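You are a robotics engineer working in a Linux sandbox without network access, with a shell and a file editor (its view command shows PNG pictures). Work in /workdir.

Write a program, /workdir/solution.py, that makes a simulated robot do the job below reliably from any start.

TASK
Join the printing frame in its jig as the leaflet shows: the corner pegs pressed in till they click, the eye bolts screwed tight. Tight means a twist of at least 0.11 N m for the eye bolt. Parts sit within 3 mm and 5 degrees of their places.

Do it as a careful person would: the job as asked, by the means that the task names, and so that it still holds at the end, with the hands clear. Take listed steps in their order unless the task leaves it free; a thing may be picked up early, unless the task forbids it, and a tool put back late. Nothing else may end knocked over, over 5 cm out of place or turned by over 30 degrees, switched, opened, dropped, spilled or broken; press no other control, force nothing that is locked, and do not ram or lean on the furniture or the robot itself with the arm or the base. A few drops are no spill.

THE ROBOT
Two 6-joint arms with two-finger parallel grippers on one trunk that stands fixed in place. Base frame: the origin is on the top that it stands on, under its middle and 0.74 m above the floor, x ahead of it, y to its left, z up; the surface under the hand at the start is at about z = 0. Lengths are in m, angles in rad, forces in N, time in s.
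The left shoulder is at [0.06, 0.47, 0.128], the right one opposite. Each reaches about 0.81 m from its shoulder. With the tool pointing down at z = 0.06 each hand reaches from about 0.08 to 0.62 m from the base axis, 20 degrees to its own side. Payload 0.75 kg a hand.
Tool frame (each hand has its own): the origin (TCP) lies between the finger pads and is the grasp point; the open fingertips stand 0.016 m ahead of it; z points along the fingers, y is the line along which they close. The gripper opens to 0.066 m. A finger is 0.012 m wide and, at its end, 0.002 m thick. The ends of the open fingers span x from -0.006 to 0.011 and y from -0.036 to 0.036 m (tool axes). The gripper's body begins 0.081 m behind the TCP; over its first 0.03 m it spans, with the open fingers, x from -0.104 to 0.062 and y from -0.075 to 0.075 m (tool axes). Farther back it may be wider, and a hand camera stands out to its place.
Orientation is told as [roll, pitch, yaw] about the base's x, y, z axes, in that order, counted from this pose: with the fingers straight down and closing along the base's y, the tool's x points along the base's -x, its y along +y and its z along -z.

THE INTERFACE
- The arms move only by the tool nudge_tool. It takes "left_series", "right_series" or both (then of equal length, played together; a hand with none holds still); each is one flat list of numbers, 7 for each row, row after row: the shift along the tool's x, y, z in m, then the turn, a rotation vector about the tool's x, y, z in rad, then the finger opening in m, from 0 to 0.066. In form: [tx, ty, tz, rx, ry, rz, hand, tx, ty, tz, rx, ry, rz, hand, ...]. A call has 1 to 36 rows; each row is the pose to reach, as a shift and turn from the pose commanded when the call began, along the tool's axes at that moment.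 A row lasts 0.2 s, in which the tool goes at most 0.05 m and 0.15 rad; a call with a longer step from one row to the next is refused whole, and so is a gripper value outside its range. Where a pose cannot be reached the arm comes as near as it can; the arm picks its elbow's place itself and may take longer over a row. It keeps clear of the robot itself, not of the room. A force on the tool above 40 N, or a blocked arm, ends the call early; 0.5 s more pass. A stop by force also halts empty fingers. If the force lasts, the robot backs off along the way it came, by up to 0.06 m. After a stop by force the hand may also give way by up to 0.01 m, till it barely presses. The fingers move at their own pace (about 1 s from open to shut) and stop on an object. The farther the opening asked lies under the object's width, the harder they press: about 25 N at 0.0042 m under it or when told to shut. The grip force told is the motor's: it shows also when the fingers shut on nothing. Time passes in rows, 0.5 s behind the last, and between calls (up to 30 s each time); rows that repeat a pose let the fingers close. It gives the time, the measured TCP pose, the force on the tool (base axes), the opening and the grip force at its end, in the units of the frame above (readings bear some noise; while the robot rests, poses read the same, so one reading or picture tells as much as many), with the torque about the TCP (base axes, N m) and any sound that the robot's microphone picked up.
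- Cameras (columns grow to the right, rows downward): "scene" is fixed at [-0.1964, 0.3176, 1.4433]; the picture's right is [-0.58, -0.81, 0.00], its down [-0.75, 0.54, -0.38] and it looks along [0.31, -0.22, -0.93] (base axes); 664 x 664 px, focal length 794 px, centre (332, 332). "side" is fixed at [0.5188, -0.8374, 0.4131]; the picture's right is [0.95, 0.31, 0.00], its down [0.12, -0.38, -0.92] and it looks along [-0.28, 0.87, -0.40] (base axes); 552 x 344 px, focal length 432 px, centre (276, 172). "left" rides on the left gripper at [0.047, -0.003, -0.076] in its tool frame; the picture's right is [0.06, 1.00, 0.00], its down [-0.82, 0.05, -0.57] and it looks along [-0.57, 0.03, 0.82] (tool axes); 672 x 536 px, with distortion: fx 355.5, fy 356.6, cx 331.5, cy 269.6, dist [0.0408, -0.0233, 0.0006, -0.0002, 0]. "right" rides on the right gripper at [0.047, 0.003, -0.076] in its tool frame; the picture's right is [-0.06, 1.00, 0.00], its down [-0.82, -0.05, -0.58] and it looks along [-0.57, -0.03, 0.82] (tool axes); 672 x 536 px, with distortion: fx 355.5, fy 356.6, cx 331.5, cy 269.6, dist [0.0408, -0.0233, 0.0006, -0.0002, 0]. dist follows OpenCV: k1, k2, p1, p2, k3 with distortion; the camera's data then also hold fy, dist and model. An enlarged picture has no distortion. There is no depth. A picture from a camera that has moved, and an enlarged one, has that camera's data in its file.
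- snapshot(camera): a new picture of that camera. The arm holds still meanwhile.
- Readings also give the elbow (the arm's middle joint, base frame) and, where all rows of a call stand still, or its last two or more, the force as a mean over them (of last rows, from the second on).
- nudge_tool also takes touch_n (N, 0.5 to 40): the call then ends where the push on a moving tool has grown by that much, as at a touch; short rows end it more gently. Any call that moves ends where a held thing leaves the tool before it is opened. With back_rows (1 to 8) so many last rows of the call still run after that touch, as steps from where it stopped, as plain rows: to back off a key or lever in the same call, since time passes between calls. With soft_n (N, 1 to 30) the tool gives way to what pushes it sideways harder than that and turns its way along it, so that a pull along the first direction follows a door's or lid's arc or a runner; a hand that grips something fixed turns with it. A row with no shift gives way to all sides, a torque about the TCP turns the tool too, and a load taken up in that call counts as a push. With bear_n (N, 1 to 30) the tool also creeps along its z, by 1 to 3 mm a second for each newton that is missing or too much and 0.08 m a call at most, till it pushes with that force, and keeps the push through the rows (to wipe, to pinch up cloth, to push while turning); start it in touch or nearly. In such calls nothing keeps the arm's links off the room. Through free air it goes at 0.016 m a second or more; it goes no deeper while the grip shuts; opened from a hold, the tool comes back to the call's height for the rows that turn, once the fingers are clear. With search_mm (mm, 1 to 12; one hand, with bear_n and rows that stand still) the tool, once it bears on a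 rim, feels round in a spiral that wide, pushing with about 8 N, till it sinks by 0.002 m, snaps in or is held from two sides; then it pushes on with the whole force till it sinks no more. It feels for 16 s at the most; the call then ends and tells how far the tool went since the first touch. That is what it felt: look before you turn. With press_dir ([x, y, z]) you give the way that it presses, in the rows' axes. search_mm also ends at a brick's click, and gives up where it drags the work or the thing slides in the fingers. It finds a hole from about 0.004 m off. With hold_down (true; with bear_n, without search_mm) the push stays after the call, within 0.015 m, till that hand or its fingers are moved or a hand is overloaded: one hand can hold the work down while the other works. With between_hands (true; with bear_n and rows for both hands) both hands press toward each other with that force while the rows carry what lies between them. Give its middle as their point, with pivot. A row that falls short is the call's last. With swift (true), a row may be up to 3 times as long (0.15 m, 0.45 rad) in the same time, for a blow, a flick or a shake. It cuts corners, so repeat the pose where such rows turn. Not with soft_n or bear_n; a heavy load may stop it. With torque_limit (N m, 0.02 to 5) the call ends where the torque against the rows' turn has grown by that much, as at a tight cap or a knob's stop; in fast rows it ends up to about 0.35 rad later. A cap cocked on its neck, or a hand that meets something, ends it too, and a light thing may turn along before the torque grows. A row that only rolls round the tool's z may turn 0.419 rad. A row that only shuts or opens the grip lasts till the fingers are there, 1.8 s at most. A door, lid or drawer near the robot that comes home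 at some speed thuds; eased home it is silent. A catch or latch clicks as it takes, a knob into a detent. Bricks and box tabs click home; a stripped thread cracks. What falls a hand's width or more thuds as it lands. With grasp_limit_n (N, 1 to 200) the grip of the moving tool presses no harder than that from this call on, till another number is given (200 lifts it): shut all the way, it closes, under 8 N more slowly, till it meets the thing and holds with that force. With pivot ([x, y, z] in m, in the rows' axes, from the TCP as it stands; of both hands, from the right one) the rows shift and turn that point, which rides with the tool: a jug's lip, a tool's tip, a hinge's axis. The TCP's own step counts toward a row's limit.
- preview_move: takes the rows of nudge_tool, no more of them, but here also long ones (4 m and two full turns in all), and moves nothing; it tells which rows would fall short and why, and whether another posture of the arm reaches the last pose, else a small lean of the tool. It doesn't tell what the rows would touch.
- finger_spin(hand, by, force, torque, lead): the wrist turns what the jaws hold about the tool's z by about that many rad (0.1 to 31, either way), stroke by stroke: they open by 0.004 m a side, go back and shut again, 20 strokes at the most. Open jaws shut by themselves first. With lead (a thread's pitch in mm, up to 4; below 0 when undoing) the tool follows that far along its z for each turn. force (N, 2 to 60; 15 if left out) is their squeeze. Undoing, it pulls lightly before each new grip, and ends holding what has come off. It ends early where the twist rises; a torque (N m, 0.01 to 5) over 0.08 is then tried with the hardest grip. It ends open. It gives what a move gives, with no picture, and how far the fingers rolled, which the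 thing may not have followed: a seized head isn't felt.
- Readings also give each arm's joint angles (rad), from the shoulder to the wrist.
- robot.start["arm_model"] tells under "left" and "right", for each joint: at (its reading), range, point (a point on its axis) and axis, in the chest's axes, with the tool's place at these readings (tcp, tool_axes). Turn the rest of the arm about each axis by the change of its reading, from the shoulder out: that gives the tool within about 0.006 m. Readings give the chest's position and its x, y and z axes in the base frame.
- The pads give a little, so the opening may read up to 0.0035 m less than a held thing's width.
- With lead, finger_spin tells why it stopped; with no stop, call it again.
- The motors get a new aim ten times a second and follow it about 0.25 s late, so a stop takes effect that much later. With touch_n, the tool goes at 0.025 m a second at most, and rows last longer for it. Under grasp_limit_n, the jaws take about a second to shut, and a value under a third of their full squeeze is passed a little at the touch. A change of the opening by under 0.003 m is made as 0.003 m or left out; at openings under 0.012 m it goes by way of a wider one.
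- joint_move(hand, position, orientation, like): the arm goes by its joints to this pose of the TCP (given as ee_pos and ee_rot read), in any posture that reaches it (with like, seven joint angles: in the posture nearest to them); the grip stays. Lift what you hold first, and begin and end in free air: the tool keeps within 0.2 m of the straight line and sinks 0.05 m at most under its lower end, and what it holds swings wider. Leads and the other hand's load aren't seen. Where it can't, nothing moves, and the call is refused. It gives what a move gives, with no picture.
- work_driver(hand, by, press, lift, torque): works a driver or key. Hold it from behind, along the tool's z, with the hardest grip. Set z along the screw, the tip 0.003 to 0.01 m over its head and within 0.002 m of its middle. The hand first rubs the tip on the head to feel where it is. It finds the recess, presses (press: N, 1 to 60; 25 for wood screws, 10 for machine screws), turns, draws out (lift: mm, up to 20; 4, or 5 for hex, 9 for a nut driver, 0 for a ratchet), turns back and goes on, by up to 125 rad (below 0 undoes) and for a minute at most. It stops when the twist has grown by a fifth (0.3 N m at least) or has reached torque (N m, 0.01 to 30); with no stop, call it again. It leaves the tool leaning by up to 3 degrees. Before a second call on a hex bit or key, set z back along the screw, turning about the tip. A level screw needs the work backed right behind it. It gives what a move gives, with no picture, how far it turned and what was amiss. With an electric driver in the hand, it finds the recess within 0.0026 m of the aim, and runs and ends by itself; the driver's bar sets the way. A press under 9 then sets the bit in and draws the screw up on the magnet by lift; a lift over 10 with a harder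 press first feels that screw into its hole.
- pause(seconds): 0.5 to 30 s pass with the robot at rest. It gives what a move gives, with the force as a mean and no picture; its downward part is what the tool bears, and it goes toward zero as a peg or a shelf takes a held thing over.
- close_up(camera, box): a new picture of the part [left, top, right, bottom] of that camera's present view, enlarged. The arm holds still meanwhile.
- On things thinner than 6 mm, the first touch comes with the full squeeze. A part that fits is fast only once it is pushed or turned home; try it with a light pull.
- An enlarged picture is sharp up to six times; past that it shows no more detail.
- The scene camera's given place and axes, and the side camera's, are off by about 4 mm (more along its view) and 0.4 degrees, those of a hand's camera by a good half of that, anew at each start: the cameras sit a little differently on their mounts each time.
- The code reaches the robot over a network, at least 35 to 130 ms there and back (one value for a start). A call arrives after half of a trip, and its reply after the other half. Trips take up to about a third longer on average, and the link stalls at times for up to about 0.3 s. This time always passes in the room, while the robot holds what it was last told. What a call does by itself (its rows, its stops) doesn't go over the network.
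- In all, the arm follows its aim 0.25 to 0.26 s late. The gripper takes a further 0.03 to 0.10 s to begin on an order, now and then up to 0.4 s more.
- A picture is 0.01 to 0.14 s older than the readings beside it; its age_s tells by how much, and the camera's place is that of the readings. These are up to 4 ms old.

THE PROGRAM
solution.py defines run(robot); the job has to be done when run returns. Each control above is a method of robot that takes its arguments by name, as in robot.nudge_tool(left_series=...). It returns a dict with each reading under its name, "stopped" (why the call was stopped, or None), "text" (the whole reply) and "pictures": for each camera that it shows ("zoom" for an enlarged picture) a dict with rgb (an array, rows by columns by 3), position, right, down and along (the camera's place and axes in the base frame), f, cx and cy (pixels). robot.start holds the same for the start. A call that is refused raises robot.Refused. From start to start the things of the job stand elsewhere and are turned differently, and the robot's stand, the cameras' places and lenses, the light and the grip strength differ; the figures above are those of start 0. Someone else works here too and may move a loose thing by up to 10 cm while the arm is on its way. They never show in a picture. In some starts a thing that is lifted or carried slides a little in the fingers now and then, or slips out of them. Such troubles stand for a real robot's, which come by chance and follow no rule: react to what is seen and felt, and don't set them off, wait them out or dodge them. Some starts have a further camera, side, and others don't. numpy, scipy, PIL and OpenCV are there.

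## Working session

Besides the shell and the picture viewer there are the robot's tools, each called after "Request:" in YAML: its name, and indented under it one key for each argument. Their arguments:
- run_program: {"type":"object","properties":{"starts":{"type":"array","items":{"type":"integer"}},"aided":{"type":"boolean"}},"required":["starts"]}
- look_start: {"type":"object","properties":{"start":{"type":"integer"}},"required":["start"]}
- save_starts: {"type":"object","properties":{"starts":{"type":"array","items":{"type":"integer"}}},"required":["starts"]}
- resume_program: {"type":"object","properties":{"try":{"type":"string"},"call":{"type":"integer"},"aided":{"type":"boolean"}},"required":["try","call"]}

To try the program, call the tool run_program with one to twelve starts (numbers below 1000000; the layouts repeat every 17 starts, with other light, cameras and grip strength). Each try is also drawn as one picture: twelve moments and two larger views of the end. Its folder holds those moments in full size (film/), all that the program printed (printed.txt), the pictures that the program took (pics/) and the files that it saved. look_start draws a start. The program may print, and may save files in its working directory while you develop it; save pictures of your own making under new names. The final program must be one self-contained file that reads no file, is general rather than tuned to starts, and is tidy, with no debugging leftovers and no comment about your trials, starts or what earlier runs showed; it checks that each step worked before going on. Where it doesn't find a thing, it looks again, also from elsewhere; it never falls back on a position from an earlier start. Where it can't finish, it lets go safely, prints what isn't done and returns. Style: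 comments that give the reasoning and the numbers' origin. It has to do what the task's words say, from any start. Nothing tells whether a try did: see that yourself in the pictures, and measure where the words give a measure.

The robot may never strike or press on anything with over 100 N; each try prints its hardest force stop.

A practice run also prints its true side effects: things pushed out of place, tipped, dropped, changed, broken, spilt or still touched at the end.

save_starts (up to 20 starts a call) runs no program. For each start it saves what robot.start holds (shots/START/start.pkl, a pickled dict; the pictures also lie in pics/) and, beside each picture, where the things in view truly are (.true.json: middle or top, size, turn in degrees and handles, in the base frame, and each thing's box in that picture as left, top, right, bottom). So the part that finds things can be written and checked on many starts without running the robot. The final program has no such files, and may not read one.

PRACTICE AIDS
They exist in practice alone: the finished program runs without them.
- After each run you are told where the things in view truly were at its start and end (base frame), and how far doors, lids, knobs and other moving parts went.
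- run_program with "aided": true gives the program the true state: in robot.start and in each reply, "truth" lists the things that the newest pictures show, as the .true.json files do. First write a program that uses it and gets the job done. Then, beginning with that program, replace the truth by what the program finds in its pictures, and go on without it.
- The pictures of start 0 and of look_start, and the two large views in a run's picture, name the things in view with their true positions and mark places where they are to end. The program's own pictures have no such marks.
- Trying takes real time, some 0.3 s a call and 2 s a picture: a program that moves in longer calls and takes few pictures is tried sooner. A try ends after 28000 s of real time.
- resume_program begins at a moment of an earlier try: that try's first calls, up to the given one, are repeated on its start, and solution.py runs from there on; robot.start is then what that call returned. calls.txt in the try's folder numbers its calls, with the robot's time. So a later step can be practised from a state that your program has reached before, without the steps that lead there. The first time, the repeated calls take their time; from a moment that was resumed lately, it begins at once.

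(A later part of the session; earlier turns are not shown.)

```bash
cd /workdir/dev; cat parts/a_head.py parts/b_geom.py parts/c_vision.py
```

```text
"""Join the printing frame in its jig."""
import collections
import copy
import functools
import itertools

import cv2
import numpy as np
from scipy import ndimage
from scipy.optimize import least_squares
from scipy.spatial.transform import Rotation


# ---------------------------------------------------------------- poses and kinematics

X, Y, Z = np.eye(3)
DOWN = np.diag([-1.0, 1.0, -1.0])  # the tool's axes at roll = pitch = yaw = 0
inv, norm, rad = np.linalg.inv, np.linalg.norm, np.radians


def unit(v):
    return v / np.maximum(norm(v, axis=-1, keepdims=True), 1e-12)


def wrap(angle, period=2 * np.pi):
    return (angle + period / 2) % period - period / 2


def turn(vector):
    return cv2.Rodrigues(np.asarray(vector, float))[0]


def rotvec(R):
    return Rotation.from_matrix(R[:3, :3]).as_rotvec()


def pose(R=np.eye(3), p=(0, 0, 0)):
    T = np.eye(4)
    T[:3, :3], T[:3, 3] = R, p
    return T


def shift(p):
    return pose(p=p)


def flat(x, y, z, yaw):
    return pose(turn(Z * yaw), (x, y, z))


def heading(v):
    return np.arctan2(v[1], v[0])


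def between(a, b):
    return np.arctan2(norm(np.cross(a, b)), np.dot(a, b))


def swing(a, b):
    """The shortest turn that takes direction a to direction b."""
    return turn(unit(np.cross(a, b)) * between(a, b))


def carry(T, points):
    return np.asarray(points) @ T[:3, :3].T + T[:3, 3]


def nudged(T, step):
    """T shifted by step[:3] and turned about its own origin by step[3:], in the outer axes."""
    return pose(turn(step[3:]) @ T[:3, :3], T[:3, 3] + step[:3])


def gap(A, B):
    """The step for which nudged(A, step) is B."""
    return np.r_[B[:3, 3] - A[:3, 3], rotvec(B[:3, :3] @ A[:3, :3].T)]


class Chain:
    """One arm's kinematics: waist, shoulder, elbow, then a roll-pitch-roll wrist.

    Lengths and ranges come from robot.start["arm_model"]. Its third joint is a dummy, and the
    left arm counts its three rolling joints the other way round; here both arms count alike.
    """
    REAL = [0, 1, 3, 4, 5, 6]

    def __init__(self, model, chest):
        points = np.array(model["point"])[self.REAL] + chest
        mirror = np.sign(model["axis"][0][2])
        self.sign = np.array([mirror, 1, 1, mirror, 1, mirror])
        q = self.joints(model["at"])
        self.low, self.high = np.array(model["range"])[self.REAL].T
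        self.shoulder = points[1]
        self.upper = (turn(Z * q[0]) @ turn(Y * q[1])).T @ (points[2] - points[1]) * (1, 0, 1)
        self.fore = norm(points[4] - points[2])
        self.hand = norm(np.add(model["tcp"], chest) - points[4])

    def joints(self, reading):
        return np.array(reading)[self.REAL] * self.sign

    def frames(self, q):
        """The tool's pose, a point on each joint's axis, and the axes."""
        waist = turn(Z * q[0])
        elbow = self.shoulder + waist @ turn(Y * q[1]) @ self.upper
        fore = waist @ turn(Y * (q[1] + q[2] - np.pi / 2)) @ turn(X * q[3])
        wrist = elbow + fore[:, 0] * self.fore
        R = fore @ turn(Y * q[4]) @ turn(X * q[5]) @ turn(Y * np.pi / 2)
        points = np.array([self.shoulder, self.shoulder, elbow, wrist, wrist, wrist])
        axes = np.array([Z, waist[:, 1], waist[:, 1], fore[:, 0], fore[:, 1], R[:, 2]])
        return pose(R, wrist + R[:, 2] * self.hand), points, axes

    def tool(self, q):
        return self.frames(q)[0]

    def solve(self, T, near=None):
        """Joint angles for the tool pose T (elbow up), or None if it is too far away.

        With near, the wrist's angles are those next to it, even beyond a joint's range.
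        """
        wrist = T[:3, 3] - T[:3, 2] * self.hand - self.shoulder
        out, far, upper = np.hypot(*wrist[:2]), norm(wrist), norm(self.upper)
        cosine = (upper ** 2 + far ** 2 - self.fore ** 2) / (2 * upper * far)
        if abs(cosine) > 1:
            return None
        lean = np.arctan2(out, wrist[2]) - np.arccos(cosine)
        shoulder = lean - np.arctan2(self.upper[0], self.upper[2])
        pitch = np.arctan2(out - upper * np.sin(lean), wrist[2] - upper * np.cos(lean))
        fore = turn(Z * heading(wrist)) @ turn(Y * (pitch - np.pi / 2))
        M = fore.T @ T[:3, :3] @ turn(-Y * np.pi / 2)
        q = np.array([heading(wrist), shoulder, pitch - shoulder, np.arctan2(M[1, 0], -M[2, 0]),
                      np.arccos(np.clip(M[0, 0], -1, 1)), np.arctan2(M[0, 1], M[0, 2])])
        return q if near is None else near + wrap(q - near)

    def margin(self, q):
        return min((q - self.low).min(), (self.high - q).min())


# ---------------------------------------------------------------- pictures

def blur(image, sigma):
    return cv2.GaussianBlur(image, (0, 0), sigma)


def disc(radius):
    return cv2.getStructuringElement(cv2.MORPH_ELLIPSE, (2 * int(radius) + 1,) * 2)


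def grow(mask, radius):
    return cv2.dilate(mask.astype(np.uint8), disc(radius)) > 0


def shrink(mask, radius):
    return cv2.erode(mask.astype(np.uint8), disc(radius)) > 0


def ground_grid(low, high, cell, z=0.0):
    """Points of a level plane; as a picture, its columns follow x and its rows y."""
    x, y = np.meshgrid(np.arange(low[0], high[0], cell, dtype=np.float32),
                       np.arange(low[1], high[1], cell, dtype=np.float32))
    return np.stack([x, y, np.full_like(x, z)], -1)


class View:
    """A pinhole picture and the pose of its camera. hidden marks pixels that the robot covers."""

    def __init__(self, rgb, focal, centre, T):
        self.rgb, self.focal, self.centre, self.T = rgb, focal, np.asarray(centre, float), T
        self.hidden = np.zeros(rgb.shape[:2], np.uint8)

    @classmethod
    def of(cls, picture):
        # The given centre counts from the picture's corner, arrays from the first pixel's middle.
        f, centre = picture["f"], np.array([picture["cx"], picture["cy"]]) - 0.5
        axes = np.array([picture["right"], picture["down"], picture["along"]]).T
        T = pose(Rotation.from_matrix(axes).as_matrix(), picture["position"])
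        view = cls(np.ascontiguousarray(picture["rgb"]), f, centre, T)
        if picture.get("dist") is not None:
            K = np.array([[f, 0, centre[0]], [0, f, centre[1]], [0, 0, 1]])
            lens = K.copy()
            lens[1, 1] = picture.get("fy", f)
            maps = cv2.initUndistortRectifyMap(lens, np.array(picture["dist"], float), None, K,
                                               view.hidden.shape[::-1], cv2.CV_32FC1)
            view.rgb = cv2.remap(view.rgb, *maps, cv2.INTER_CUBIC, borderMode=cv2.BORDER_REPLICATE)
            view.hidden = cv2.remap(view.hidden, *maps, cv2.INTER_NEAREST, borderValue=1)
        return view

    @property
    def eye(self):
        return self.T[:3, 3]

    def project(self, points):
        local = (np.asarray(points) - self.eye) @ self.T[:3, :3]
        return local[..., :2] / np.maximum(local[..., 2:], 1e-3) * self.focal + self.centre

    def on_plane(self, pixels, z):
        xy = (np.asarray(pixels, float) - self.centre) / self.focal
        rays = xy @ self.T[:3, :2].T + self.T[:3, 2]
        return self.eye + rays * (z - self.eye[2]) / np.minimum(rays[..., 2:], -1e-3)

    def scale(self, point):
        """Pixels to the metre at that point."""
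        return self.focal / max((point - self.eye) @ self.T[:3, 2], 0.02)

    def sample(self, pixels):
        """Colours at a 2-D array of pixel positions, and which of them are really seen."""
        pixels = np.clip(pixels, -9, 9999).astype(np.float32)
        colours = cv2.remap(self.rgb, pixels, None, cv2.INTER_LINEAR,
                            borderMode=cv2.BORDER_REPLICATE)
        hidden = cv2.remap(self.hidden, pixels, None, cv2.INTER_NEAREST, borderValue=1)
        return colours.astype(np.float32), hidden == 0

    def without(self, bodies, margin=0):
        view = copy.copy(self)
        view.hidden = self.hidden.copy()
        view.hide(bodies, margin)
        return view

    def softened(self, sigma):
        """A copy that may be sampled sparsely without aliasing."""
        view = copy.copy(self)
        if sigma > 0.6:
            view.rgb = blur(self.rgb, sigma)
        return view

    def look_at(self, points):
        return self.sample(self.project(points))

    def hide(self, bodies, margin=0):
        """Mark what convex bodies (each given by its corners) cover."""
        for corners in bodies:
            depth = (corners - self.eye) @ self.T[:3, 2] - 0.01
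            front, back = depth > 0, depth <= 0
            if not front.any():
                continue
            # What lies behind the camera is cut off, 1 cm ahead of it.
            share = (depth[front, None] / (depth[front, None] - depth[back]))[..., None]
            cut = corners[front, None] * (1 - share) + corners[back] * share
            pixels = self.project(np.vstack([corners[front], cut.reshape(-1, 3)]))
            hull = cv2.convexHull(np.clip(pixels, -3e4, 3e4).round().astype(np.int32))
            cv2.fillConvexPoly(self.hidden, hull, 1)
            if margin:
                cv2.polylines(self.hidden, [hull], True, 1, 2 * margin)


def plan_view(eye, low, high, cell):
    """A blank view from the same eye, looking straight down, to paste several pictures into."""
    size = np.ceil(np.subtract(high, low) / cell).astype(int)
    centre = ((eye[0] - low[0]) / cell, (high[1] - eye[1]) / cell)
    view = View(np.zeros((size[1], size[0], 3), np.uint8), eye[2] / cell, centre,
                pose(np.diag([1.0, -1.0, -1.0]), eye))
    view.hidden[:] = 1
    return view


def paste(plan, view):
    """Both share one eye, so a homography maps one on the other whatever the depth."""
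    rows, columns = view.hidden.shape
    corners = np.float32([[0, 0], [columns, 0], [columns, rows], [0, rows]])
    H = cv2.getPerspectiveTransform(corners, np.float32(plan.project(view.on_plane(corners, 0))))
    size = plan.hidden.shape[::-1]
    seen = shrink(cv2.warpPerspective(1 - view.hidden, H, size, flags=cv2.INTER_NEAREST), 2)
    plan.rgb[seen] = cv2.warpPerspective(view.rgb, H, size, flags=cv2.INTER_CUBIC)[seen]
    plan.hidden[seen] = 0


def grain(colours, usable):
    """The fine pattern of a surface, free of exposure, colour cast and soft shadows.

    Band-passed logarithms of brightness and of two colour ratios; tanh keeps a few hard edges
    from outvoting the faint streaks and paint spots.
    """
    r, g, b = np.moveaxis(np.log(colours + 8), -1, 0)
    weight = usable.astype(np.float32)
    channels = np.stack([(r + g + b) / 3, 1.5 * (r - g), (r + g) / 2 - b], -1) * weight[..., None]
    fine, wide = (blur(channels, s) / (blur(weight, s)[..., None] + 1e-3) for s in (1.0, 5.0))
    return np.tanh((fine - wide) / 0.06) * weight[..., None]


def match_patches(first, second, usable, reach, half=18, stride=18):
    """Where patches of first lie in second: (row, column, shift, sharpness of the peak)."""
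    found = []
    share = cv2.blur(usable.astype(np.float32), (2 * half + 1,) * 2)
    edge = half + reach
    for i in range(edge, len(first) - edge, stride):
        for j in range(edge, first.shape[1] - edge, stride):
            if share[i, j] < 0.65 or not usable[i, j]:
                continue
            score = cv2.matchTemplate(second[i - edge:i + edge + 1, j - edge:j + edge + 1],
                                      first[i - half:i + half + 1, j - half:j + half + 1],
                                      cv2.TM_CCORR_NORMED)
            _, best, _, (u, v) = cv2.minMaxLoc(score)
            if best < 0.4 or min(u, v) == 0 or max(u, v) == 2 * reach:
                continue
            s = score[v - 1:v + 2, u - 1:u + 2].astype(float)
            cross = (s[0, 2] + s[2, 0] - s[0, 0] - s[2, 2]) / 4
            bend = np.array([[2 * best - s[1, 0] - s[1, 2], cross],
                             [cross, 2 * best - s[0, 1] - s[2, 1]]])
            if np.linalg.det(bend) > 1e-6:
                slope = np.array([s[1, 2] - s[1, 0], s[2, 1] - s[0, 1]]) / 2
                offset = np.array([u, v]) - reach + np.clip(np.linalg.solve(bend, slope), -1, 1)
                found.append((i, j, offset, np.linalg.cholesky(bend / (1.1 - best)).T))
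    return found
```

```bash
cd /workdir/dev; cat parts/d_shapes.py
```

```text
# ---------------------------------------------------------------- shapes, and fitting them
# Each solid gives its distance field and the edges that an eye may see, as rows of
# [point, direction of the edge, direction out of the solid], all in the thing's own axes.

def circle(count):
    angle = (np.arange(count) + 0.5) * 2 * np.pi / count
    return np.stack([np.cos(angle), np.sin(angle), 0 * angle], 1)


def line_edge(a, b, outward, spacing):
    count = max(2, int(norm(np.subtract(b, a)) / spacing))
    points = a + np.outer((np.arange(count) + 0.5) / count, np.subtract(b, a))
    return np.c_[points, np.tile(np.r_[unit(np.subtract(b, a)), outward], (count, 1))]


def box_corners(low, high):
    return np.array([[x, y, z] for x in (low[0], high[0]) for y in (low[1], high[1])
                     for z in (low[2], high[2])], float)


class Block:
    """Only the edges of its top are used: those at its foot drown in contact shadow."""

    def __init__(self, a, b, sides=(X, -X, Y, -Y)):
        self.middle, self.half = np.add(a, b) / 2, np.abs(np.subtract(b, a)) / 2
        self.corners = box_corners(a, b)
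        rows = []
        for side in sides:
            centre, along = self.middle + (side + Z) * self.half, np.cross(Z, side) * self.half
            rows.append(line_edge(centre - along, centre + along, side, 0.004))
        self.rows = np.vstack(rows)

    def distance(self, points):
        d = np.abs(points - self.middle) - self.half
        return norm(np.maximum(d, 0), axis=-1) + np.minimum(d.max(-1), 0)

    def edges(self, eye):
        return self.rows


class Rod:
    """A convex body of revolution about z, given by its profile as (z, radius) pairs."""

    def __init__(self, *profile):
        self.z, self.r = np.array(profile).T
        self.corners = np.vstack([circle(12) * r + Z * z for z, r in profile])
        # The faces from bottom to top: their normals as (outward, upward), and their offsets.
        self.faces = np.vstack([(0, -1), unit(np.c_[np.diff(self.z), -np.diff(self.r)]), (0, 1)])
        self.offsets = (self.faces * np.c_[self.r, self.z][np.r_[0, :len(self.z)]]).sum(1)

    def distance(self, points):
        section = np.stack([np.hypot(points[..., 0], points[..., 1]), points[..., 2]], -1)
        return (section @ self.faces.T - self.offsets).max(-1)

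    def skin(self, spacing):
        return revolved([(self.z[0], 0), *zip(self.z, self.r), (self.z[-1], 0)], spacing)

    def edges(self, eye):
        rows, aside = [], np.hypot(*eye[:2])
        for k, (z, r) in enumerate(zip(self.z, self.r)):
            # A rim is outline where just one of its two faces is turned to the eye.
            n, faces = circle(int(r / 0.00022)), self.faces[k:k + 2]
            facing = np.outer(n @ eye, faces[:, 0]) + eye[2] * faces[:, 1] > self.offsets[k:k + 2]
            n = n[facing[:, 0] != facing[:, 1]]
            rows.append(np.c_[n * r + Z * z, np.cross(Z, n), n * faces[:, 0].sum() + Z * faces[:, 1].sum()])
            grazing = self.offsets[k] - eye[2] * faces[0, 1]
            if k and z - self.z[k - 1] > 0.002 and abs(grazing) < aside * faces[0, 0]:
                for way in (-1, 1):
                    n = turn(Z * (heading(eye) + way * np.arccos(grazing / aside / faces[0, 0])))[:, 0]
                    rows.append(line_edge(n * self.r[k - 1] + Z * self.z[k - 1], n * r + Z * z,
                                          n * faces[0, 0] + Z * faces[0, 1], 0.0013))
        return np.vstack(rows)


class Ring:
    """A torus in the x-z plane."""

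    def __init__(self, height, radius, wire):
        self.middle, self.radius, self.wire = Z * height, radius, wire
        rim = self.middle + circle(12)[:, [0, 2, 1]] * (radius + wire)
        self.corners = np.vstack([rim + Y * wire, rim - Y * wire])

    def distance(self, points):
        p = points - self.middle
        return np.hypot(np.hypot(p[..., 0], p[..., 2]) - self.radius, p[..., 1]) - self.wire

    def skin(self, spacing):
        section = circle(20)[np.r_[:20, 0], 1::-1] * self.wire + (0, self.radius)
        return revolved(section, spacing)[:, [0, 2, 1, 3, 5, 4]] + np.r_[self.middle, 0, 0, 0]


class Shape:
    """Solids, round holes in their tops as (x, y, z, radius), and whether it is all black."""

    def __init__(self, solids, holes=(), black=False):
        self.solids, self.black = solids, black
        self.holes = np.array(holes, float).reshape(-1, 4)
        self.corners = np.vstack([solid.corners for solid in solids])
        self.middle = (self.corners.min(0) + self.corners.max(0)) / 2
        self.radius = norm(self.corners - self.middle, axis=1).max()
        spread = np.vstack([self.corners * (share, 1, 1) for share in (1, 0.8, 0.5, 0.2)])
        self.balls = np.c_[spread, np.zeros(len(spread))]  # points all over it, for collisions

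    def distance(self, points):
        return np.min([solid.distance(points) for solid in self.solids], 0)

    def edges(self, eye):
        """Visible edges; a last column is 1 where the inner side is known to be the darker."""
        rows = np.vstack([solid.edges(eye) for solid in self.solids])
        rows = np.c_[rows, np.full(len(rows), float(self.black))]
        n = circle(20)
        rows = np.vstack([rows] + [np.c_[hole[:3] + n * hole[3], np.cross(Z, n), n, np.ones(20)]
                                   for hole in self.holes])
        steps = np.r_[0, np.geomspace(0.001, 0.04, 14)]
        if self.black:  # black on black doesn't show either
            steps = np.r_[steps, -steps]
        sight = rows[:, :3] + steps[:, None, None] * unit(eye - rows[:, :3])
        return rows[self.distance(sight).min(0) > -0.0002]

    def at_rest(self):
        return np.eye(4)

    def fit(self, start, views, slack):
        """Its pose near start, a merit (1 leaves no doubt: for wood, 60 % of the edges met), and
        the share of it that is in sight."""
        T, met, sighted = fit_edges(self, start, views, slack)
        return T, met / 0.6, sighted


ROUGH, FINE = 0.001, 0.0005  # pixel sizes for seeking and for fitting small parts


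class Cutout(View):
    """The part of a view round a point, resampled to cell metres a pixel.

    Its pattern is what stands out from a median of the given width: that keeps a narrower thing
    but takes away the ground and the straight edges of bigger ones. Its unit is contrast, a
    difference of logarithms, and larger differences count for little more.
    """

    def __init__(self, view, middle, radius, cell, width, contrast):
        self.cell, zoom, half = cell, view.scale(middle) * cell, int(radius / cell)
        pixels = view.project(middle) + ground_grid((-half, -half), (half, half), 1)[..., :2] * zoom
        self.seen = view.sample(pixels)[1]
        colours = np.mean([view.sample(pixels + 0.4 * zoom * way[:2])[0] for way in circle(4)], 0)
        super().__init__(colours, view.focal / zoom, (view.centre - pixels[0, 0]) / zoom, view.T)
        # Hidden pixels become black and white in turn, which leaves a median alone.
        chequer = np.indices(colours.shape)[:2].sum(0) % 2 * 255
        ground = cv2.medianBlur(np.where(self.seen[..., None], colours, chequer).astype(np.uint8),
                                int(width / cell) | 1)
        r, g, b = np.moveaxis(np.log((colours + 8) / (ground + 8.0)), -1, 0)
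        pattern = np.stack([(r + g + b) / 3, 1.5 * (r - g), (r + g) / 2 - b], -1)
        self.pattern = np.tanh(pattern / contrast).astype(np.float32) * self.seen[..., None]


def revolved(profile, spacing):
    """Rows of [point, normal times area] all over a body of revolution about z."""
    rows = []
    for a, b in zip(np.array(profile), np.array(profile)[1:]):
        steps = int(np.ceil(norm(b - a) / spacing))
        for z, r in a + np.outer(np.arange(steps) + 0.5, b - a) / steps:
            n = circle(int(np.ceil(2 * np.pi * r / spacing)))
            dz, dr = (b - a) / steps * 2 * np.pi * r / len(n)
            rows.append(np.c_[n * r + Z * z, n * dz - Z * dr])
    return np.vstack(rows)


class SmallPart(Shape):
    """A peg or a bolt. It may lie any way, so it is sought by drawing it whole, in a few kinds
    of shading, and comparing their best blend with the picture."""

    def __init__(self, solids):
        super().__init__(solids, black=True)
        self.skins = {}
        for cell in (ROUGH, FINE):
            skin = np.vstack([solid.skin(0.8 * cell) for solid in solids])
            self.skins[cell] = skin[self.distance(skin[:, :3]) > -0.0002]

    def lying(self, head, yaw, rise=0.0, roll=0.0):
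        """Its pose on its side, with its head toward yaw and raised by rise more than usual."""
        R = turn(Z * yaw) @ turn(-Y * (self.RISE + rise)) @ np.array([Y, Z, X]).T @ turn(Z * roll)
        return pose(R, head) @ shift(-Z * self.HEAD)

    def at_rest(self):
        return self.lying(Z * self.HEAD_HEIGHT, 0)

    def shadings(self, T, cutout, soft):
        """Pictures of it: plain, the shank alone, sky over ground, the ceiling lamp's glint
        (also moved either way), and the shadow round it."""
        skin, size = self.skins[cutout.cell], len(cutout.seen)
        sight = unit(cutout.eye - carry(T, self.middle))
        skin = skin[skin[:, 3:] @ (sight @ T[:3, :3]) > 0]
        points, area, shank = carry(T, skin[:, :3]), skin[:, 3:] @ T[:3, :3].T, skin[:, 2] < self.SHANK
        u, v = np.clip(cutout.project(points).round(), 0, size - 1).astype(int).T
        at, near = v * size + u, points @ sight
        nearest = np.full(size * size, -np.inf)
        np.maximum.at(nearest, at, near)
        cover = area @ sight / cutout.cell ** 2 * (near > nearest[at] - 0.003)
        normal = unit(area)
        mirrored = 2 * (normal @ sight)[:, None] * normal - sight
        glint = (1 - 0.5 * shank) / (1 + np.exp((0.8 - mirrored[:, 2]) / 0.06))
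        kinds = [1, shank, mirrored[:, 2], glint, glint * mirrored[:, 0], glint * mirrored[:, 1]]
        layers = np.stack([np.bincount(at, cover * kind, size * size) for kind in kinds], -1)
        layers = blur(layers.reshape(size, size, -1).astype(np.float32), soft)
        shadow = blur(layers[..., 0], 0.002 / cutout.cell) * (1 - layers[..., 0])
        return np.dstack([layers, shadow])[..., self.SHADINGS]

    def search(self, view, poses, reach, count):
        """Slide each of the poses across the view by up to reach; gives those that suit it best."""
        cutout = Cutout(view, carry(poses[0], Z * self.HEAD), self.HEAD + 0.004 + reach, ROUGH,
                        *self.BACKDROP)
        n, ranked = int(reach / ROUGH), []
        for T in poses:
            layers = self.shadings(T, cutout, 1)[n:-n, n:-n]
            table = layers.reshape(-1, layers.shape[2])
            whiten = inv(np.linalg.cholesky(table.T @ table + 2 * np.eye(table.shape[1]))).T
            score = sum(cv2.matchTemplate(channel, layer, cv2.TM_CCORR) ** 2
                        for layer in cv2.split(np.ascontiguousarray(layers @ whiten, np.float32))
                        for channel in cv2.split(cutout.pattern))
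            _, best, _, at = cv2.minMaxLoc(score)
            ranked.append((best, shift(view.T[:3, :2] @ np.subtract(at, n) * ROUGH) @ T))
        return [T for _, T in sorted(ranked, key=lambda entry: -entry[0])[:count]]

    def find(self, views, head, leaning):
        """Its best pose with its head within a centimetre of that point, and that pose's merit."""
        poses = [self.lying(head, yaw, *lean) for yaw in rad(range(0, 360, 15))
                 for lean in (self.LEANS if leaning else [(0, 0)])]
        slack = np.array([0.003, 0.003, 0.001, 0.07, 0.07, 0.2]) * (3 if leaning else 1)
        fits = [self.fit(T, views, slack) for view in views for T in self.search(view, poses, 0.01, 3)]
        return max(fits, key=lambda fit: fit[1])[:2]


class Peg(SmallPart):
    SHANK, HEAD, LENGTH = 0.022, 0.028, 0.034  # from its tip
    RISE, HEAD_HEIGHT = rad(11), 0.010  # as it lies on its tip and its head's rim
    BACKDROP, SHADINGS = (0.05, (1.0, 0.22, 0.5)), [0, 3]
    LEANS = [(-0.7, 0), (-0.35, 0), (0.4, 0), (-rad(101), 0)]
    # How a hand may take it: its tilts, and (where on the axis, turned by, width, cost). Beside a
    # wall, only the shank or the two ends can be got at.
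    TILTS = (0, 0.3, -0.3, 0.55, -0.45, -0.55, -0.65)
    SITES = [(HEAD, 0, 0.018, 0), (0.012, 0, 0.01, 1), (0.017, np.pi / 2, 0.035, 1.5)]

    def __init__(self):
        super().__init__([Rod((0, 0.004), (0.001, 0.0049), (0.024, 0.0049)),
                          Rod((0.022, 0.0089), (0.033, 0.0089), (0.034, 0.008))])

    def fit(self, start, views, slack):
        """Black plastic has a crisp outline. A merit of 1 (80 % of it met) leaves no doubt.

        The fit may settle on the shadow's edge instead, so a poor one is begun again near by.
        """
        fits = []
        for step in (np.zeros(3), *circle(6) @ views[0].T[:3, :3].T * 0.0025):
            T, met, sighted = fit_edges(self, start, views, slack, first=step)
            fits.append((T, met / 0.8 * min(1, sighted / 0.5), sighted))
            if fits[-1][1] > 1.1:
                break
        return max(fits, key=lambda fit: fit[1])


class EyeBolt(SmallPart):
    SHANK, HEAD, LENGTH = 0.0135, 0.0317, 0.046  # from its tip
    RISE, HEAD_HEIGHT = rad(-10), 0.0066  # as it lies on its collar and its eye
    BACKDROP, SHADINGS = (0.015, 0.3), list(range(7))
    LEANS = [(rise, roll) for rise in (-0.7, -0.3, 0.1, 0.5) for roll in (-1, -0.5, 0, 0.5, 1, 1.6)]
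    TILTS = (0, 0.3, -0.3, 0.55, -0.55, -0.7, -0.75)
    SITES = [(HEAD, 0, 0.028, 0), (HEAD, 0.6, 0.028, 0.8), (HEAD, -0.6, 0.028, 0.8), (0.006, 0, 0.005, 1)]

    def __init__(self):
        super().__init__([Rod((0, 0.0025), (0.015, 0.0025)), Rod((0.0135, 0.0074), (0.0193, 0.0054)),
                          Ring(self.HEAD, 0.0112, 0.0029)])

    def fit(self, start, views, slack):
        """Polished steel mirrors the bench, so its outline fades and its glints pose as edges:
        it is fitted by drawing, too. A merit of 1 (half the pattern explained) leaves no doubt."""
        basis = np.diag(slack) if np.ndim(slack) == 1 else np.asarray(slack)
        centred, back = start @ shift(self.middle), shift(-self.middle)
        cutouts = [Cutout(view, centred[:3, 3], 0.03, FINE, *self.BACKDROP) for view in views]
        x = np.zeros(basis.shape[1])
        probes = np.diag(0.0004 / norm(basis.T * (1, 1, 1, 0.015, 0.015, 0.015), axis=1))
        for soft in (3, 3, 2, 2, 1.5, 1.2):
            information, pull, left, total = np.eye(len(x)), -x, 1e-9, 1e-9
            for cutout in cutouts:
                drawn = [self.shadings(nudged(centred, basis @ (x + step)) @ back, cutout, soft)
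                         for step in (0 * x, *probes, *-probes)]
                near = grow(drawn[0][..., 0] > 0.2, 6) & cutout.seen
                layers, pattern = drawn[0][near], blur(cutout.pattern, soft - 0.5)[near]
                solve = np.linalg.solve(layers.T @ layers + 2 * np.eye(layers.shape[1]), layers.T)
                blend = solve @ pattern
                miss = pattern - layers @ blend
                J = np.stack([(a[near] - b[near]) @ blend / (2 * size) for a, b, size
                              in zip(drawn[1:], drawn[1 + len(x):], probes.diagonal())])
                J = (J - 0.7 * layers @ (solve @ J)).reshape(len(x), -1)
                # The pattern is good to 0.2, and some 25 neighbouring pixels share their errors.
                w = 1 / (1 + (miss.ravel() / 0.3) ** 2) / (25 * 0.2 ** 2)
                information, pull = information + J * w @ J.T, pull + J * w @ miss.ravel()
                left, total = left + (miss ** 2 + 0.005).sum(), total + (pattern ** 2 + 0.005).sum()
            x += np.linalg.solve(information, pull)
        T = nudged(centred, basis @ x) @ back
        sighted = np.mean([c.look_at(carry(T, self.skins[ROUGH][None, :, :3]))[1] for c in views])
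        return T, (1 - left / total) / 0.5 * min(1, sighted / 0.75) ** 2, sighted


def edge_field(rgb, hidden):
    """Edge directions as complex numbers of the doubled angle, faint and strong ones alike."""
    logs = np.log(blur(rgb.astype(np.float32), 0.9) + 15)
    slope = cv2.Sobel(logs, -1, 1, 0) + 1j * cv2.Sobel(logs, -1, 0, 1)
    field = (slope ** 2).sum(-1) * ~grow(hidden, 2)
    return field / (np.abs(field) + 0.15)


def seek_edges(view, points, along, outward, polar, reach):
    """Look for the best colour step across each edge, up to reach pixels to either side.

    Gives the pixel found, the edge's normal in the picture, the step's strength (0 where
    there is none) and whether the edge is in sight at all.
    """
    pixels = view.project(points)
    normal = unit(view.project(points + along * 1e-4) - pixels)[:, ::-1] * (1, -1)
    facing = ((view.project(points + outward * 1e-4) - pixels) * normal).sum(1)
    normal *= np.where(facing < 0, -1, 1)[:, None]
    offsets = np.arange(-np.ceil(reach) - 2, np.ceil(reach) + 2.1, 0.5)
    across = pixels[:, None] + offsets[:, None] * normal[:, None]
    colours, seen = view.sample(across)
    for way in (-1.2, 1.2):  # three scan lines side by side tame the sensor's grain
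        colours += view.sample(across + way * (normal[:, ::-1] * (1, -1))[:, None])[0]
    slope = ndimage.gaussian_filter1d(np.log(colours + 60), 1.6, axis=1, order=1)
    strength = np.where(polar[:, None] > 0, slope.sum(-1) / np.sqrt(3), norm(slope, axis=-1))
    peak = (strength >= np.roll(strength, 1, 1)) & (strength > np.roll(strength, -1, 1))
    peak &= ndimage.minimum_filter1d(seen, 7, axis=1) & (np.abs(offsets) <= reach)
    merit = np.where(peak, strength, 0)
    k = np.clip((np.minimum(merit, 0.2) * np.exp(-(offsets / reach) ** 2)).argmax(1), 1,
                len(offsets) - 2)
    i = np.arange(len(k))
    a, b, c = strength[i, k - 1], strength[i, k], strength[i, k + 1]
    offset = offsets[k] + 0.25 * np.clip((c - a) / np.maximum(2 * b - a - c, 1e-6), -1, 1)
    middle = len(offsets) // 2
    return pixels + offset[:, None] * normal, normal, merit[i, k], seen[:, middle - 3:middle + 4].all(1)


def fit_edges(shape, start, views, slack, reaches=(0.003, 0.002, 0.0012, 0.0008, 0.0008), first=(0, 0, 0)):
    """Pull a shape's edges onto the pictures' edges, looking less far (reaches, m) each round.

    slack is how far the pose may be from start (one sigma): a 6 x n matrix whose columns are
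    steps of the shape's middle as for nudged(), or just its diagonal. Gives the pose, the share
    of the edges in sight that were met, and the share that is in sight.
    """
    basis = np.diag(slack) if np.ndim(slack) == 1 else np.asarray(slack)
    centred, back = start @ shift(shape.middle), shift(-shape.middle)
    x = np.linalg.solve(basis[:3].T @ basis[:3] + 1e-6 * np.eye(basis.shape[1]), basis[:3].T @ first)
    for reach in reaches:
        T = nudged(centred, basis @ x) @ back
        middle, rows, sighted, total = carry(T, shape.middle), [], 0, 0
        for view in views:
            edges = shape.edges(carry(inv(T), view.eye))
            points, scale = carry(T, edges[:, :3]), view.scale(middle)
            found, normal, strength, seen = seek_edges(
                view, points, edges[:, 3:6] @ T[:3, :3].T, edges[:, 6:9] @ T[:3, :3].T,
                edges[:, 9], max(reach * scale, 2.0))
            pixels = view.project(points)
            pull = np.stack([((view.project(points + 1e-5 * axis) - pixels) * normal).sum(1)
                             for axis in np.eye(3)], 1) / 1e-5
            miss = ((found - pixels) * normal).sum(1)
            # An edge is good to half a pixel, and the model to a quarter of a millimetre.
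            noise = np.hypot(0.5, 0.00025 * scale)
            block = np.c_[np.c_[pull, np.cross(points - middle, pull)] @ basis, miss] / noise
            weight = np.clip((strength - 0.008) / 0.02, 0, 1) * seen
            rows.append(np.c_[block, weight])
            sighted, total = sighted + seen.sum(), total + len(seen)
        rows = np.vstack(rows)
        J, miss, weight = rows[:, :-2], rows[:, -2], rows[:, -1]
        step = np.zeros_like(x)
        for width in (max(1.5, reach / 0.0005), max(1.5, reach / 0.001), max(1.2, reach / 0.0015)):
            # Neighbouring edge points share their errors, so four count as one.
            w = 0.25 * weight / (1 + ((miss - J @ step) / width) ** 2) ** 2
            step = np.linalg.solve(J.T @ (J * w[:, None]) + np.eye(len(x)), J.T @ (w * miss) - x)
        x += step
    met = (weight * (np.abs(miss - J @ step) < 1.5)).sum()
    return nudged(centred, basis @ x) @ back, met / max(sighted, 1), sighted / max(total, 1)


# The parts, measured in enlarged pictures. Bars, holders and the jig have their origin under
# their middle and their length along x; pegs and bolts have it at their tip and z to their head.
BOARD, STOP, BAR, LAP, WIDTH = 0.012, 0.028, 0.024, 0.012, 0.030
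HOLE = 0.0055


def long_bar(inserts):
    ends = [Block((way * 0.09, -0.015, 0), (way * 0.12, 0.015, LAP), (way * X, Y, -Y))
            for way in (1, -1)]
    return Shape([Block((-0.09, -0.015, 0), (0.09, 0.015, BAR))] + ends,
                 [(x, 0, LAP, HOLE) for x in (0.105, -0.105)]
                 + [(x, 0, BAR, 0.0035) for x in inserts])


def jig_shape():
    solids = [Block((-0.145, -0.115, 0), (0.145, 0.115, BOARD))]
    for corner in box_corners((-1, -1, 1), (1, 1, 1))[::2]:
        x, y = corner[0] * X, corner[1] * Y
        solids += [Block(corner * (0.121, 0.045, BOARD), corner * (0.133, 0.103, STOP), (x, y, -y)),
                   Block(corner * (0.075, 0.091, BOARD), corner * (0.121, 0.103, STOP), (-x, y))]
    return Shape(solids)


SHAPES = {
    "pale bar": long_bar(()),
    "dark bar": long_bar((0.05, -0.05)),
    "short bar": Shape([Block((-0.09, -0.015, LAP), (0.09, 0.015, BAR)),
                        Block((-0.06, -0.015, 0), (0.06, 0.015, BAR), (Y,))],
                       [(x, 0, BAR, HOLE) for x in (0.075, -0.075)]),
    "peg holder": Shape([Block((-0.1, -0.02, 0), (0.1, 0.02, 0.03))],
                        [(x, 0, 0.03, 0.0058) for x in (0.075, -0.075, 0.025, -0.025)]),
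    "bolt holder": Shape([Block((-0.06, -0.02, 0), (0.06, 0.02, 0.024))],
                         [(x, 0, 0.024, 0.0038) for x in (0.0325, -0.0325)]),
    "peg": Peg(),
    "bolt": EyeBolt(),
    "jig": jig_shape(),
    # Obstacles, drawn generously. The leaflet's y runs up its face; the mast leans back.
    "leaflet": Shape([Block((-0.225, 0, -0.012), (0.225, 0.345, 0.006))]),
    "mast": Shape([Rod((0, 0.065), (0.1, 0.065), (0.6, 0.05))]),
    "stand": Shape([Rod((0, 0.12), (0.02, 0.12)), Rod((0, 0.085), (0.16, 0.085))]),
    "clutter": Shape([Rod((0, 0.075), (0.1, 0.075))]),
}
```

```bash
cd /workdir/dev; cat parts/e_find.py parts/f_locate.py parts/g_room.py
```

```text
# ---------------------------------------------------------------- finding things in a plan view

LEVEL = np.array([0.003, 0.003, 1e-5, 1e-5, 1e-5, 0.03])  # slack of a thing that lies flat
SMALL = ("peg", "bolt")
STOCK = {"peg holder": 1, "dark bar": 1, "pale bar": 1, "short bar": 2, "bolt holder": 1,
         "peg": 4, "bolt": 2}


class Thing:
    def __init__(self, kind, T, merit=1.0):
        self.kind, self.T, self.shape = kind, T, SHAPES[kind]
        self.merit = merit  # how well its shape suited the pictures
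        self.views = []  # pictures of it since it last moved
        self.looks = None  # how the scene camera last saw its spot
        self.mounted = False  # whether it is in its place in the frame

    @property
    def middle(self):
        return carry(self.T, self.shape.middle)

    def distance(self, points):
        return self.shape.distance(carry(inv(self.T), points))

    def overlaps(self, other):
        return other.distance(carry(self.T, self.shape.corners)).min() < -0.005

    def bodies(self):
        return [carry(self.T, solid.corners) for solid in self.shape.solids]


class Tones:
    """A plan view's pixels sorted by colour against the green bench, which takes out the cast.

    In natural logarithms, wood is 0.5 to 0.8 warmer (red over blue) and 0.3 to 0.55 redder (red
    over green) than the bench; grey things are 0.1 to 0.2 redder; shadows keep the bench's hue.
    """

    def __init__(self, plan):
        self.plan, self.cell = plan, plan.eye[2] / plan.focal
        seen = plan.hidden == 0
        r, g, b = np.moveaxis(np.log(blur(plan.rgb.astype(np.float32), 1.2) + 6), -1, 0)
        light, red, warm = (r + g + b) / 3, r - g, r - b
        sparse = [a[::5, ::5][seen[::5, ::5]] for a in (light, red, warm)]
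        bench = sparse[1] < np.percentile(sparse[1], 8) + 0.12
        self.light, self.red, self.warm = (a - np.median(s[bench])
                                           for a, s in zip((light, red, warm), sparse))
        self.wood = seen & (self.warm > 0.33) & (self.red > 0.17)
        self.white = seen & (self.light > 0.1) & (self.red > 0.1) & (self.warm < 0.33)

    def pixels(self, length):
        return max(1, int(round(length / self.cell)))

    def blobs(self, mask, least, most):
        """Middles and masks' labels of the blobs whose area (m^2) is in that range."""
        _, labels, stats, middles = cv2.connectedComponentsWithStats(mask.astype(np.uint8))
        area = stats[:, cv2.CC_STAT_AREA] * self.cell ** 2
        keep = [i for i in np.argsort(-area) if i and least < area[i] < most]
        return middles[keep], keep, labels

    def rings(self, field, inner, outer, order):
        """How well a field of directions (times order) points outward in a ring round each pixel."""
        n = self.pixels(outer) + 1
        spot = ground_grid((-n, -n), (n + 1, n + 1), 1) @ (1, 1j, 0) * self.cell
        band = (abs(spot) > inner) & (abs(spot) < outer)
        ring = band * np.exp(1j * order * np.angle(spot)) / band.sum()
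        return sum(cv2.filter2D(part(field), -1, part(ring)) for part in (np.real, np.imag))

    def peaks(self, score, least, apart):
        highest = cv2.dilate(score, np.ones((self.pixels(apart),) * 2, np.uint8))
        rows, columns = np.nonzero((score > least) & (score >= highest))
        return np.c_[columns, rows][np.argsort(-score[rows, columns])]


def find_jig(tones):
    """Match a stencil of the board, with its green stops and a bare rim, to the wood."""
    cell, plan, shape = 0.003, tones.plan, SHAPES["jig"]
    grid = ground_grid((-0.05, -0.6), (0.75, 0.6), cell, BOARD)
    wood = cv2.remap(tones.wood.astype(np.float32), plan.project(grid).astype(np.float32), None, 1)
    spots = ground_grid((-0.2, -0.2), (0.2, 0.2), cell, BOARD)
    best = (0, None)
    for yaw in rad(np.arange(-180, 0, 3)):  # this half turn keeps the jig's y away from the robot
        local = spots @ turn(Z * yaw)
        board = shape.solids[0].distance(local - 0.001 * Z)
        stencil = (board < 0) - 2.0 * ((board > 0) & (board < 0.009))
        stencil[shape.distance(local + 0.008 * Z) < 0] = -2
        score = cv2.matchTemplate(wood, stencil.astype(np.float32), cv2.TM_CCORR)
        _, value, _, (u, v) = cv2.minMaxLoc(score / (stencil > 0).sum())
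        if value > best[0]:
            best = (value, flat(*(grid[v, u] - spots[0, 0]), yaw))
    if best[0] > 0.5:
        T, met, _ = fit_edges(shape, best[1], [plan], LEVEL * 2, (0.006, 0.004, 0.002, 0.0012, 0.001))
        if met > 0.35:
            return Thing("jig", T)


def find_leaflet(tones):
    """The big white card, by its lower edge, which stands on the bench. It slopes at 54 degrees."""
    _, keep, labels = tones.blobs(grow(tones.white, tones.pixels(0.003)), 0.02, 0.4)
    for label in keep:
        hull = cv2.convexHull(cv2.findNonZero((labels == label).astype(np.uint8)))
        corners = tones.plan.on_plane(cv2.approxPolyDP(hull, tones.pixels(0.008), True)[:, 0], 0)
        sides = [(a, b) for a, b in zip(corners, np.roll(corners, 1, 0))
                 if 0.2 < norm(a - b) < 0.5 and abs(unit(a - b)[1]) > 0.9]
        if sides and corners[:, 0].min() > 0.3:  # the pale floor lies nearer than that
            a, b = sorted(min(sides, key=lambda side: side[0][0] + side[1][0]), key=lambda p: p[1])
            return Thing("leaflet", flat(*(a + b) / 2, heading(a - b)) @ pose(turn(X * rad(54))))


def find_holes(tones):
    """Pixels where the picture gets lighter outward all round a hole's rim, with wood beyond."""
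    slope = cv2.Sobel(tones.light, -1, 1, 0) + 1j * cv2.Sobel(tones.light, -1, 0, 1)
    score = tones.rings(slope / (np.abs(slope) + 0.3), 0.003, 0.006, 1)
    score *= tones.rings(tones.wood.astype(np.complex64), 0.008, 0.011, 0) > 0.6
    return tones.peaks(score, 0.3, 0.016)


def find_wood(tones, floor, kinds):
    """Bars and holders: two holes at the right distance suggest one, its edges must confirm it."""
    plan, holes, found = tones.plan, find_holes(tones), []
    for kind in kinds:
        shape = SHAPES[kind]
        half, height = shape.holes[0, [0, 2]]
        top = np.outer(np.linspace(-0.8, 0.8, 30), X * half) + Z * shape.corners[:, 2].max()
        top = np.vstack([top + 0.01 * Y, top - 0.01 * Y])
        for pair in ((a, b) for i, a in enumerate(holes) for b in holes[:i]):
            a, b = plan.on_plane(pair, height)
            z = floor((a + b) / 2)
            a, b = plan.on_plane(pair, height + z)
            if abs(norm(a - b) - 2 * half) > 0.005:
                continue
            T = flat(*((a + b) / 2)[:2], z, heading(a - b))
            at = plan.project(carry(T, top)).T[::-1]
            if (ndimage.map_coordinates(tones.wood, at, order=0).mean() < 0.85
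                    or any(t.distance(carry(T, top)).min() < 0.002 for t in found)):
                continue
            # The further holes tell the dark bar from the pale one, the holder from a short bar.
            inside, beside = (ndimage.map_coordinates(
                tones.light, plan.project(carry(T, shape.holes[:, :3] + step)).T[::-1], order=0)
                for step in (0, 0.01 * X))
            if (beside - inside)[2:].min(initial=1) < 0.25:
                continue
            T, met, _ = fit_edges(shape, T, [plan], LEVEL)
            if met > 0.63:
                found.append(Thing(kind, T, met / 0.6))
    return found


def small_spots(tones):
    """Pixels where a bolt may be (a ring of edges: its eye), and where a peg or a bolt on edge
    may be (a dark spot that is greyer than its ground), the likeliest first."""
    plan, seen = tones.plan, tones.plan.hidden == 0
    eyes = tones.rings(edge_field(plan.rgb, plan.hidden), 0.0075, 0.015, 2)
    chequer = np.indices(seen.shape).sum(0) % 2 * 255
    light = np.clip(128 + 60 * tones.light, 0, 255)
    ground = cv2.medianBlur(np.where(seen, light, chequer).astype(np.uint8), tones.pixels(0.05) | 1)
    odd = np.minimum(np.abs(light - ground) / 60, 0.7) * (tones.red > 0.03) * (tones.warm < 0.3) * seen
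    return tones.peaks(eyes, 0.2, 0.03), tones.peaks(blur(odd, tones.pixels(0.006)), 0.08, 0.03)


def find_small(tones, floor, wanted, others):
    """Pegs and bolts on their sides; wanted tells how many of each. Doubtful ones come, too."""
    plan, found = tones.plan, []
    eyes, spots = small_spots(tones)
    for kind, pixels, leaning in (("bolt", eyes, False), ("peg", spots, False), ("bolt", spots, False),
                                  ("peg", spots, True), ("bolt", [*eyes[:2], *spots], True)):
        shape = SHAPES[kind]
        for pixel in pixels[:12]:
            sure = [t for t in found if t.merit > 1]
            head = plan.on_plane(pixel, floor(plan.on_plane(pixel, 0.014)) + shape.HEAD_HEIGHT)
            if (sum(t.kind == kind for t in sure) < wanted[kind]
                    and all(t.distance(head) > 0.01 for t in sure)):
                thing = Thing(kind, *shape.find([plan], head, leaning))
                if not any(thing.overlaps(other) for other in others):
                    found.append(thing)
    things = []
    for thing in sorted(found, key=lambda t: -t.merit):
        if thing.merit > 0.6 and all(norm(thing.middle - t.middle) > 0.018 for t in things):
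            things.append(thing)
    return things


# ---------------------------------------------------------------- where a hand really is
# From here on a hand's pose has its origin midway between the fingers' ends, and the room's
# frame is that of the plan view, which lies a centimetre or so off the robot's own.

TIP = shift((0.0025, 0, 0.0167))  # the fingers' ends in the tool frame, from their outline


class Fingers:
    """The two wedge-shaped fingers, as measured from their outline at several openings."""
    middle = np.array([0.0445, 0, -0.0927])  # fits turn about the camera's seat

    def __init__(self, opening):
        self.sides = [(way, Y * way * (opening / 2 - 0.0002)) for way in (1, -1)]

    def edges(self, eye):
        lines = np.array([[(3.5, 0, 0), (-3.5, 0, 0), Z],
                          [(-7.5, 0.7, -7), (-19.3, 4, -39.7), -X],
                          [(6.5, 5.3, -7.8), (13.8, 21.5, -44.3), Y + Z]]) / 1000
        rows = np.vstack([line_edge(a + side, b + side, unit(outward), norm(a - b) / 16)
                          for way, side in self.sides for a, b, outward in lines * (1, way, 1)])
        return np.c_[rows, np.ones(len(rows))]

    def bodies(self):
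        corners = np.array([(5, 0, 0), (-5, 0, 0), (5, 2, 0), (-36, 8.5, -86), (21, 4.5, -45),
                            (16, 27, -55), (24, 40, -75), (0, 40, -90)]) / 1000
        return [corners * (1, way, 1) + side for way, side in self.sides]


class Ground:
    """The bench and the jig's board as the scene camera saw them: a map to find a camera by."""

    def __init__(self, plan, jig):
        self.plan, self.jig = plan, jig

    def board_distance(self, points):
        local = carry(inv(self.jig.T), points)[..., :2]
        return (np.abs(local) - self.jig.shape.solids[0].half[:2]).max(-1)

    def height(self, points):
        return BOARD * (self.board_distance(points) < 0)

    def matches(self, view, cell, reach):
        """Rows of [a point of the ground, its pixel in the view, a 2 x 2 weight]."""
        height = view.eye[2]
        middle, half = (view.eye + view.T[:3, 2] * height)[:2], 0.08 + height
        grid = ground_grid(middle - half, middle + half, cell)
        outside = self.board_distance(grid)
        grid[outside < 0, 2] = BOARD
        usable = (np.abs(outside - 0.006) > 0.008) & (norm(grid - view.eye, axis=-1) < 4 * height)
        patterns = []
        for source in (self.plan, view):
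            colours, seen = source.softened(0.4 * cell * source.focal / source.eye[2]).look_at(grid)
            patterns.append(colours)
            usable &= seen
        rows = []
        for i, j, offset, weight in match_patches(*(grain(p, usable) for p in patterns), usable, reach):
            seen_at = grid[i, j] + np.r_[offset * cell, 0]
            rows.append(np.r_[grid[i, j], view.project(seen_at), weight.ravel() / cell])
        return np.reshape(rows, (-1, 9))

    def locate(self, view, slack):
        """Correct view.T, which may be off by slack (m at the ground). Gives the pose's
        information matrix, or None if too little of the ground was recognised."""
        start, fine = view.T, max(0.0007, view.eye[2] / 230)
        prior = np.r_[[slack] * 3, [slack / 0.2] * 3]
        passes = [(0.0016, int(slack / 0.0016) + 2)] * int(slack > 0.006) + [(fine, 8), (fine, 3)]
        for cell, reach in passes:
            rows = self.matches(view, cell, reach)
            if len(rows) < 10:
                break
            points, weight = rows[:, :3], rows[:, 5:].reshape(-1, 2, 2) / 0.12
            for width in np.geomspace(3 * reach, 1.5, 9):
                seen = view.on_plane(rows[:, 3:5], points[:, 2:])
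                ray = seen - view.eye
                slide = np.eye(3)[:2] - ray[:, :2, None] / ray[:, 2:, None] * Z
                J = weight @ np.concatenate([slide, np.cross(ray[:, None], slide)], 2)
                miss = (weight @ (points - seen)[:, :2, None])[..., 0]
                w = 0.25 / (1 + (miss ** 2).sum(1) / width ** 2) ** 2  # patches overlap fourfold
                information = np.einsum("n,nki,nkj", w, J, J)
                pull = np.einsum("n,nki,nk", w, J, miss) + gap(view.T, start) / prior ** 2
                view.T = nudged(view.T, np.linalg.solve(information + np.diag(prior ** -2), pull))
            if (norm(miss, axis=1) < 2.5).sum() < 8:
                break
        else:
            return information
        view.T = start


# ---------------------------------------------------------------- what is known of the room

class Setback(Exception):
    """A step didn't work; it may be tried again."""


class Room:
    def __init__(self, shoulders):
        self.jig = self.ground = None
        self.things = []
        self.fixed = [Thing("mast", pose(turn(-Y * rad(14))))]
        self.fixed += [Thing("stand", shift(shoulder * (1, 1, 0))) for shoulder in shoulders]
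        self.low, self.high = np.full(2, -np.inf), np.full(2, np.inf)

    def of_kind(self, *kinds):
        return [thing for thing in self.things if thing.kind in kinds]

    def lacking(self):
        return {kind: count - len(self.of_kind(kind)) for kind, count in STOCK.items()}

    def bodies(self, above=0.0, but=None):
        """Convex parts of everything but the board, as far as they rise above that height."""
        bodies = self.jig.bodies()[1:]
        bodies += [body for t in self.fixed + self.things if t is not but for body in t.bodies()]
        return [np.maximum(body, (-9, -9, above)) for body in bodies if body[:, 2].max() > above]

    def sight(self, view, thing):
        """The view with what may stand in front of the thing blanked out."""
        return view.without(self.bodies(thing.middle[2] + 0.002, thing), 1)

    def chart(self, plan):
        """Learn the fixed things from a plan of the whole bench."""
        tones = Tones(plan)
        self.jig, leaflet = find_jig(tones), find_leaflet(tones)
        if self.jig is None or leaflet is None:
            raise Setback("the jig or the leaflet isn't to be seen")
        # The camera's told height may be 1 % off; the jig's size shows by how much. Its eased
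        # edges make it look 2 mm farther away than it is.
        depth = np.r_[unit(plan.eye - self.jig.middle) * 0.03, 0, 0, 0]
        T = self.jig.shape.fit(self.jig.T, [plan], np.c_[np.diag(LEVEL), depth])[0]
        plan.T = shift(-Z * (T[2, 3] + 0.002)) @ plan.T
        self.jig.T = self.jig.shape.fit(shift(-Z * T[2, 3]) @ T, [plan], LEVEL)[0]
        self.fixed.append(leaflet)
        self.ground = Ground(plan, self.jig)

    def finish_chart(self, doubtful):
        """Whatever else is big and not green is clutter, such as the ink tub."""
        plan = self.ground.plan.without(self.bodies() + [b for t in doubtful for b in t.bodies()], 4)
        self.ground.plan, tones = plan, Tones(plan.without(self.jig.bodies(), 8))
        # The walls aren't mapped, so the arms stay over the ground that the job's things cover.
        corners = np.vstack([b for t in self.things + doubtful for b in t.bodies()])[:, :2]
        fixed = np.vstack(self.bodies())[:, :2]
        self.low = np.minimum(corners.min(0) - 0.12, fixed.min(0))
        self.high = np.maximum(corners.max(0) + (0.03, 0.12), fixed.max(0) - 0.01)
        for pixel in tones.blobs(shrink(tones.wood | tones.white, tones.pixels(0.01)), 0.001, 0.03)[0]:
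            spot = plan.on_plane(pixel, 0.07) * (1, 1, 0)
            if spot[0] > 0.1:
                self.fixed.append(Thing("clutter", shift(spot)))

    def spot(self, plan):
        """Look in a plan for the things that are lacking. Gives doubtful finds, best first."""
        plan = plan.without(self.bodies(), 1)
        tones, lacking = Tones(plan), self.lacking()
        wood = find_wood(tones, self.ground.height, [k for k in STOCK if lacking[k] and k not in SMALL])
        self.adopt(wood)
        plan.hide(self.bodies(0.01), 1)
        small = find_small(tones, self.ground.height, lacking, self.things + [self.jig])
        self.adopt([thing for thing in small if thing.merit > 1])
        for thing in wood + small:
            thing.views = [plan] * (thing.kind in SMALL)
        return [thing for thing in small if thing not in self.things]

    def adopt(self, things):
        for thing in sorted(things, key=lambda t: -t.merit):
            if self.lacking()[thing.kind]:
                self.things.append(thing)

    def clearance(self, balls, but=(), floor=0.0):
        """The least gap between balls (rows of x, y, z, radius) and anything in the room."""
        points, radii = balls[:, :3], balls[:, 3]
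        gaps = [points[:, 2] - floor, (self.high - points[:, :2]).min(1) + 0.02,
                (points[:, :2] - self.low).min(1) + 0.02]
        least = min((g - radii).min() for g in gaps)
        for thing in self.fixed + self.things + [self.jig]:
            near = norm(points - thing.middle, axis=1) - radii < thing.shape.radius + least
            if near.any() and thing not in but:
                least = min(least, (thing.distance(points[near]) - radii[near]).min())
        return least
```

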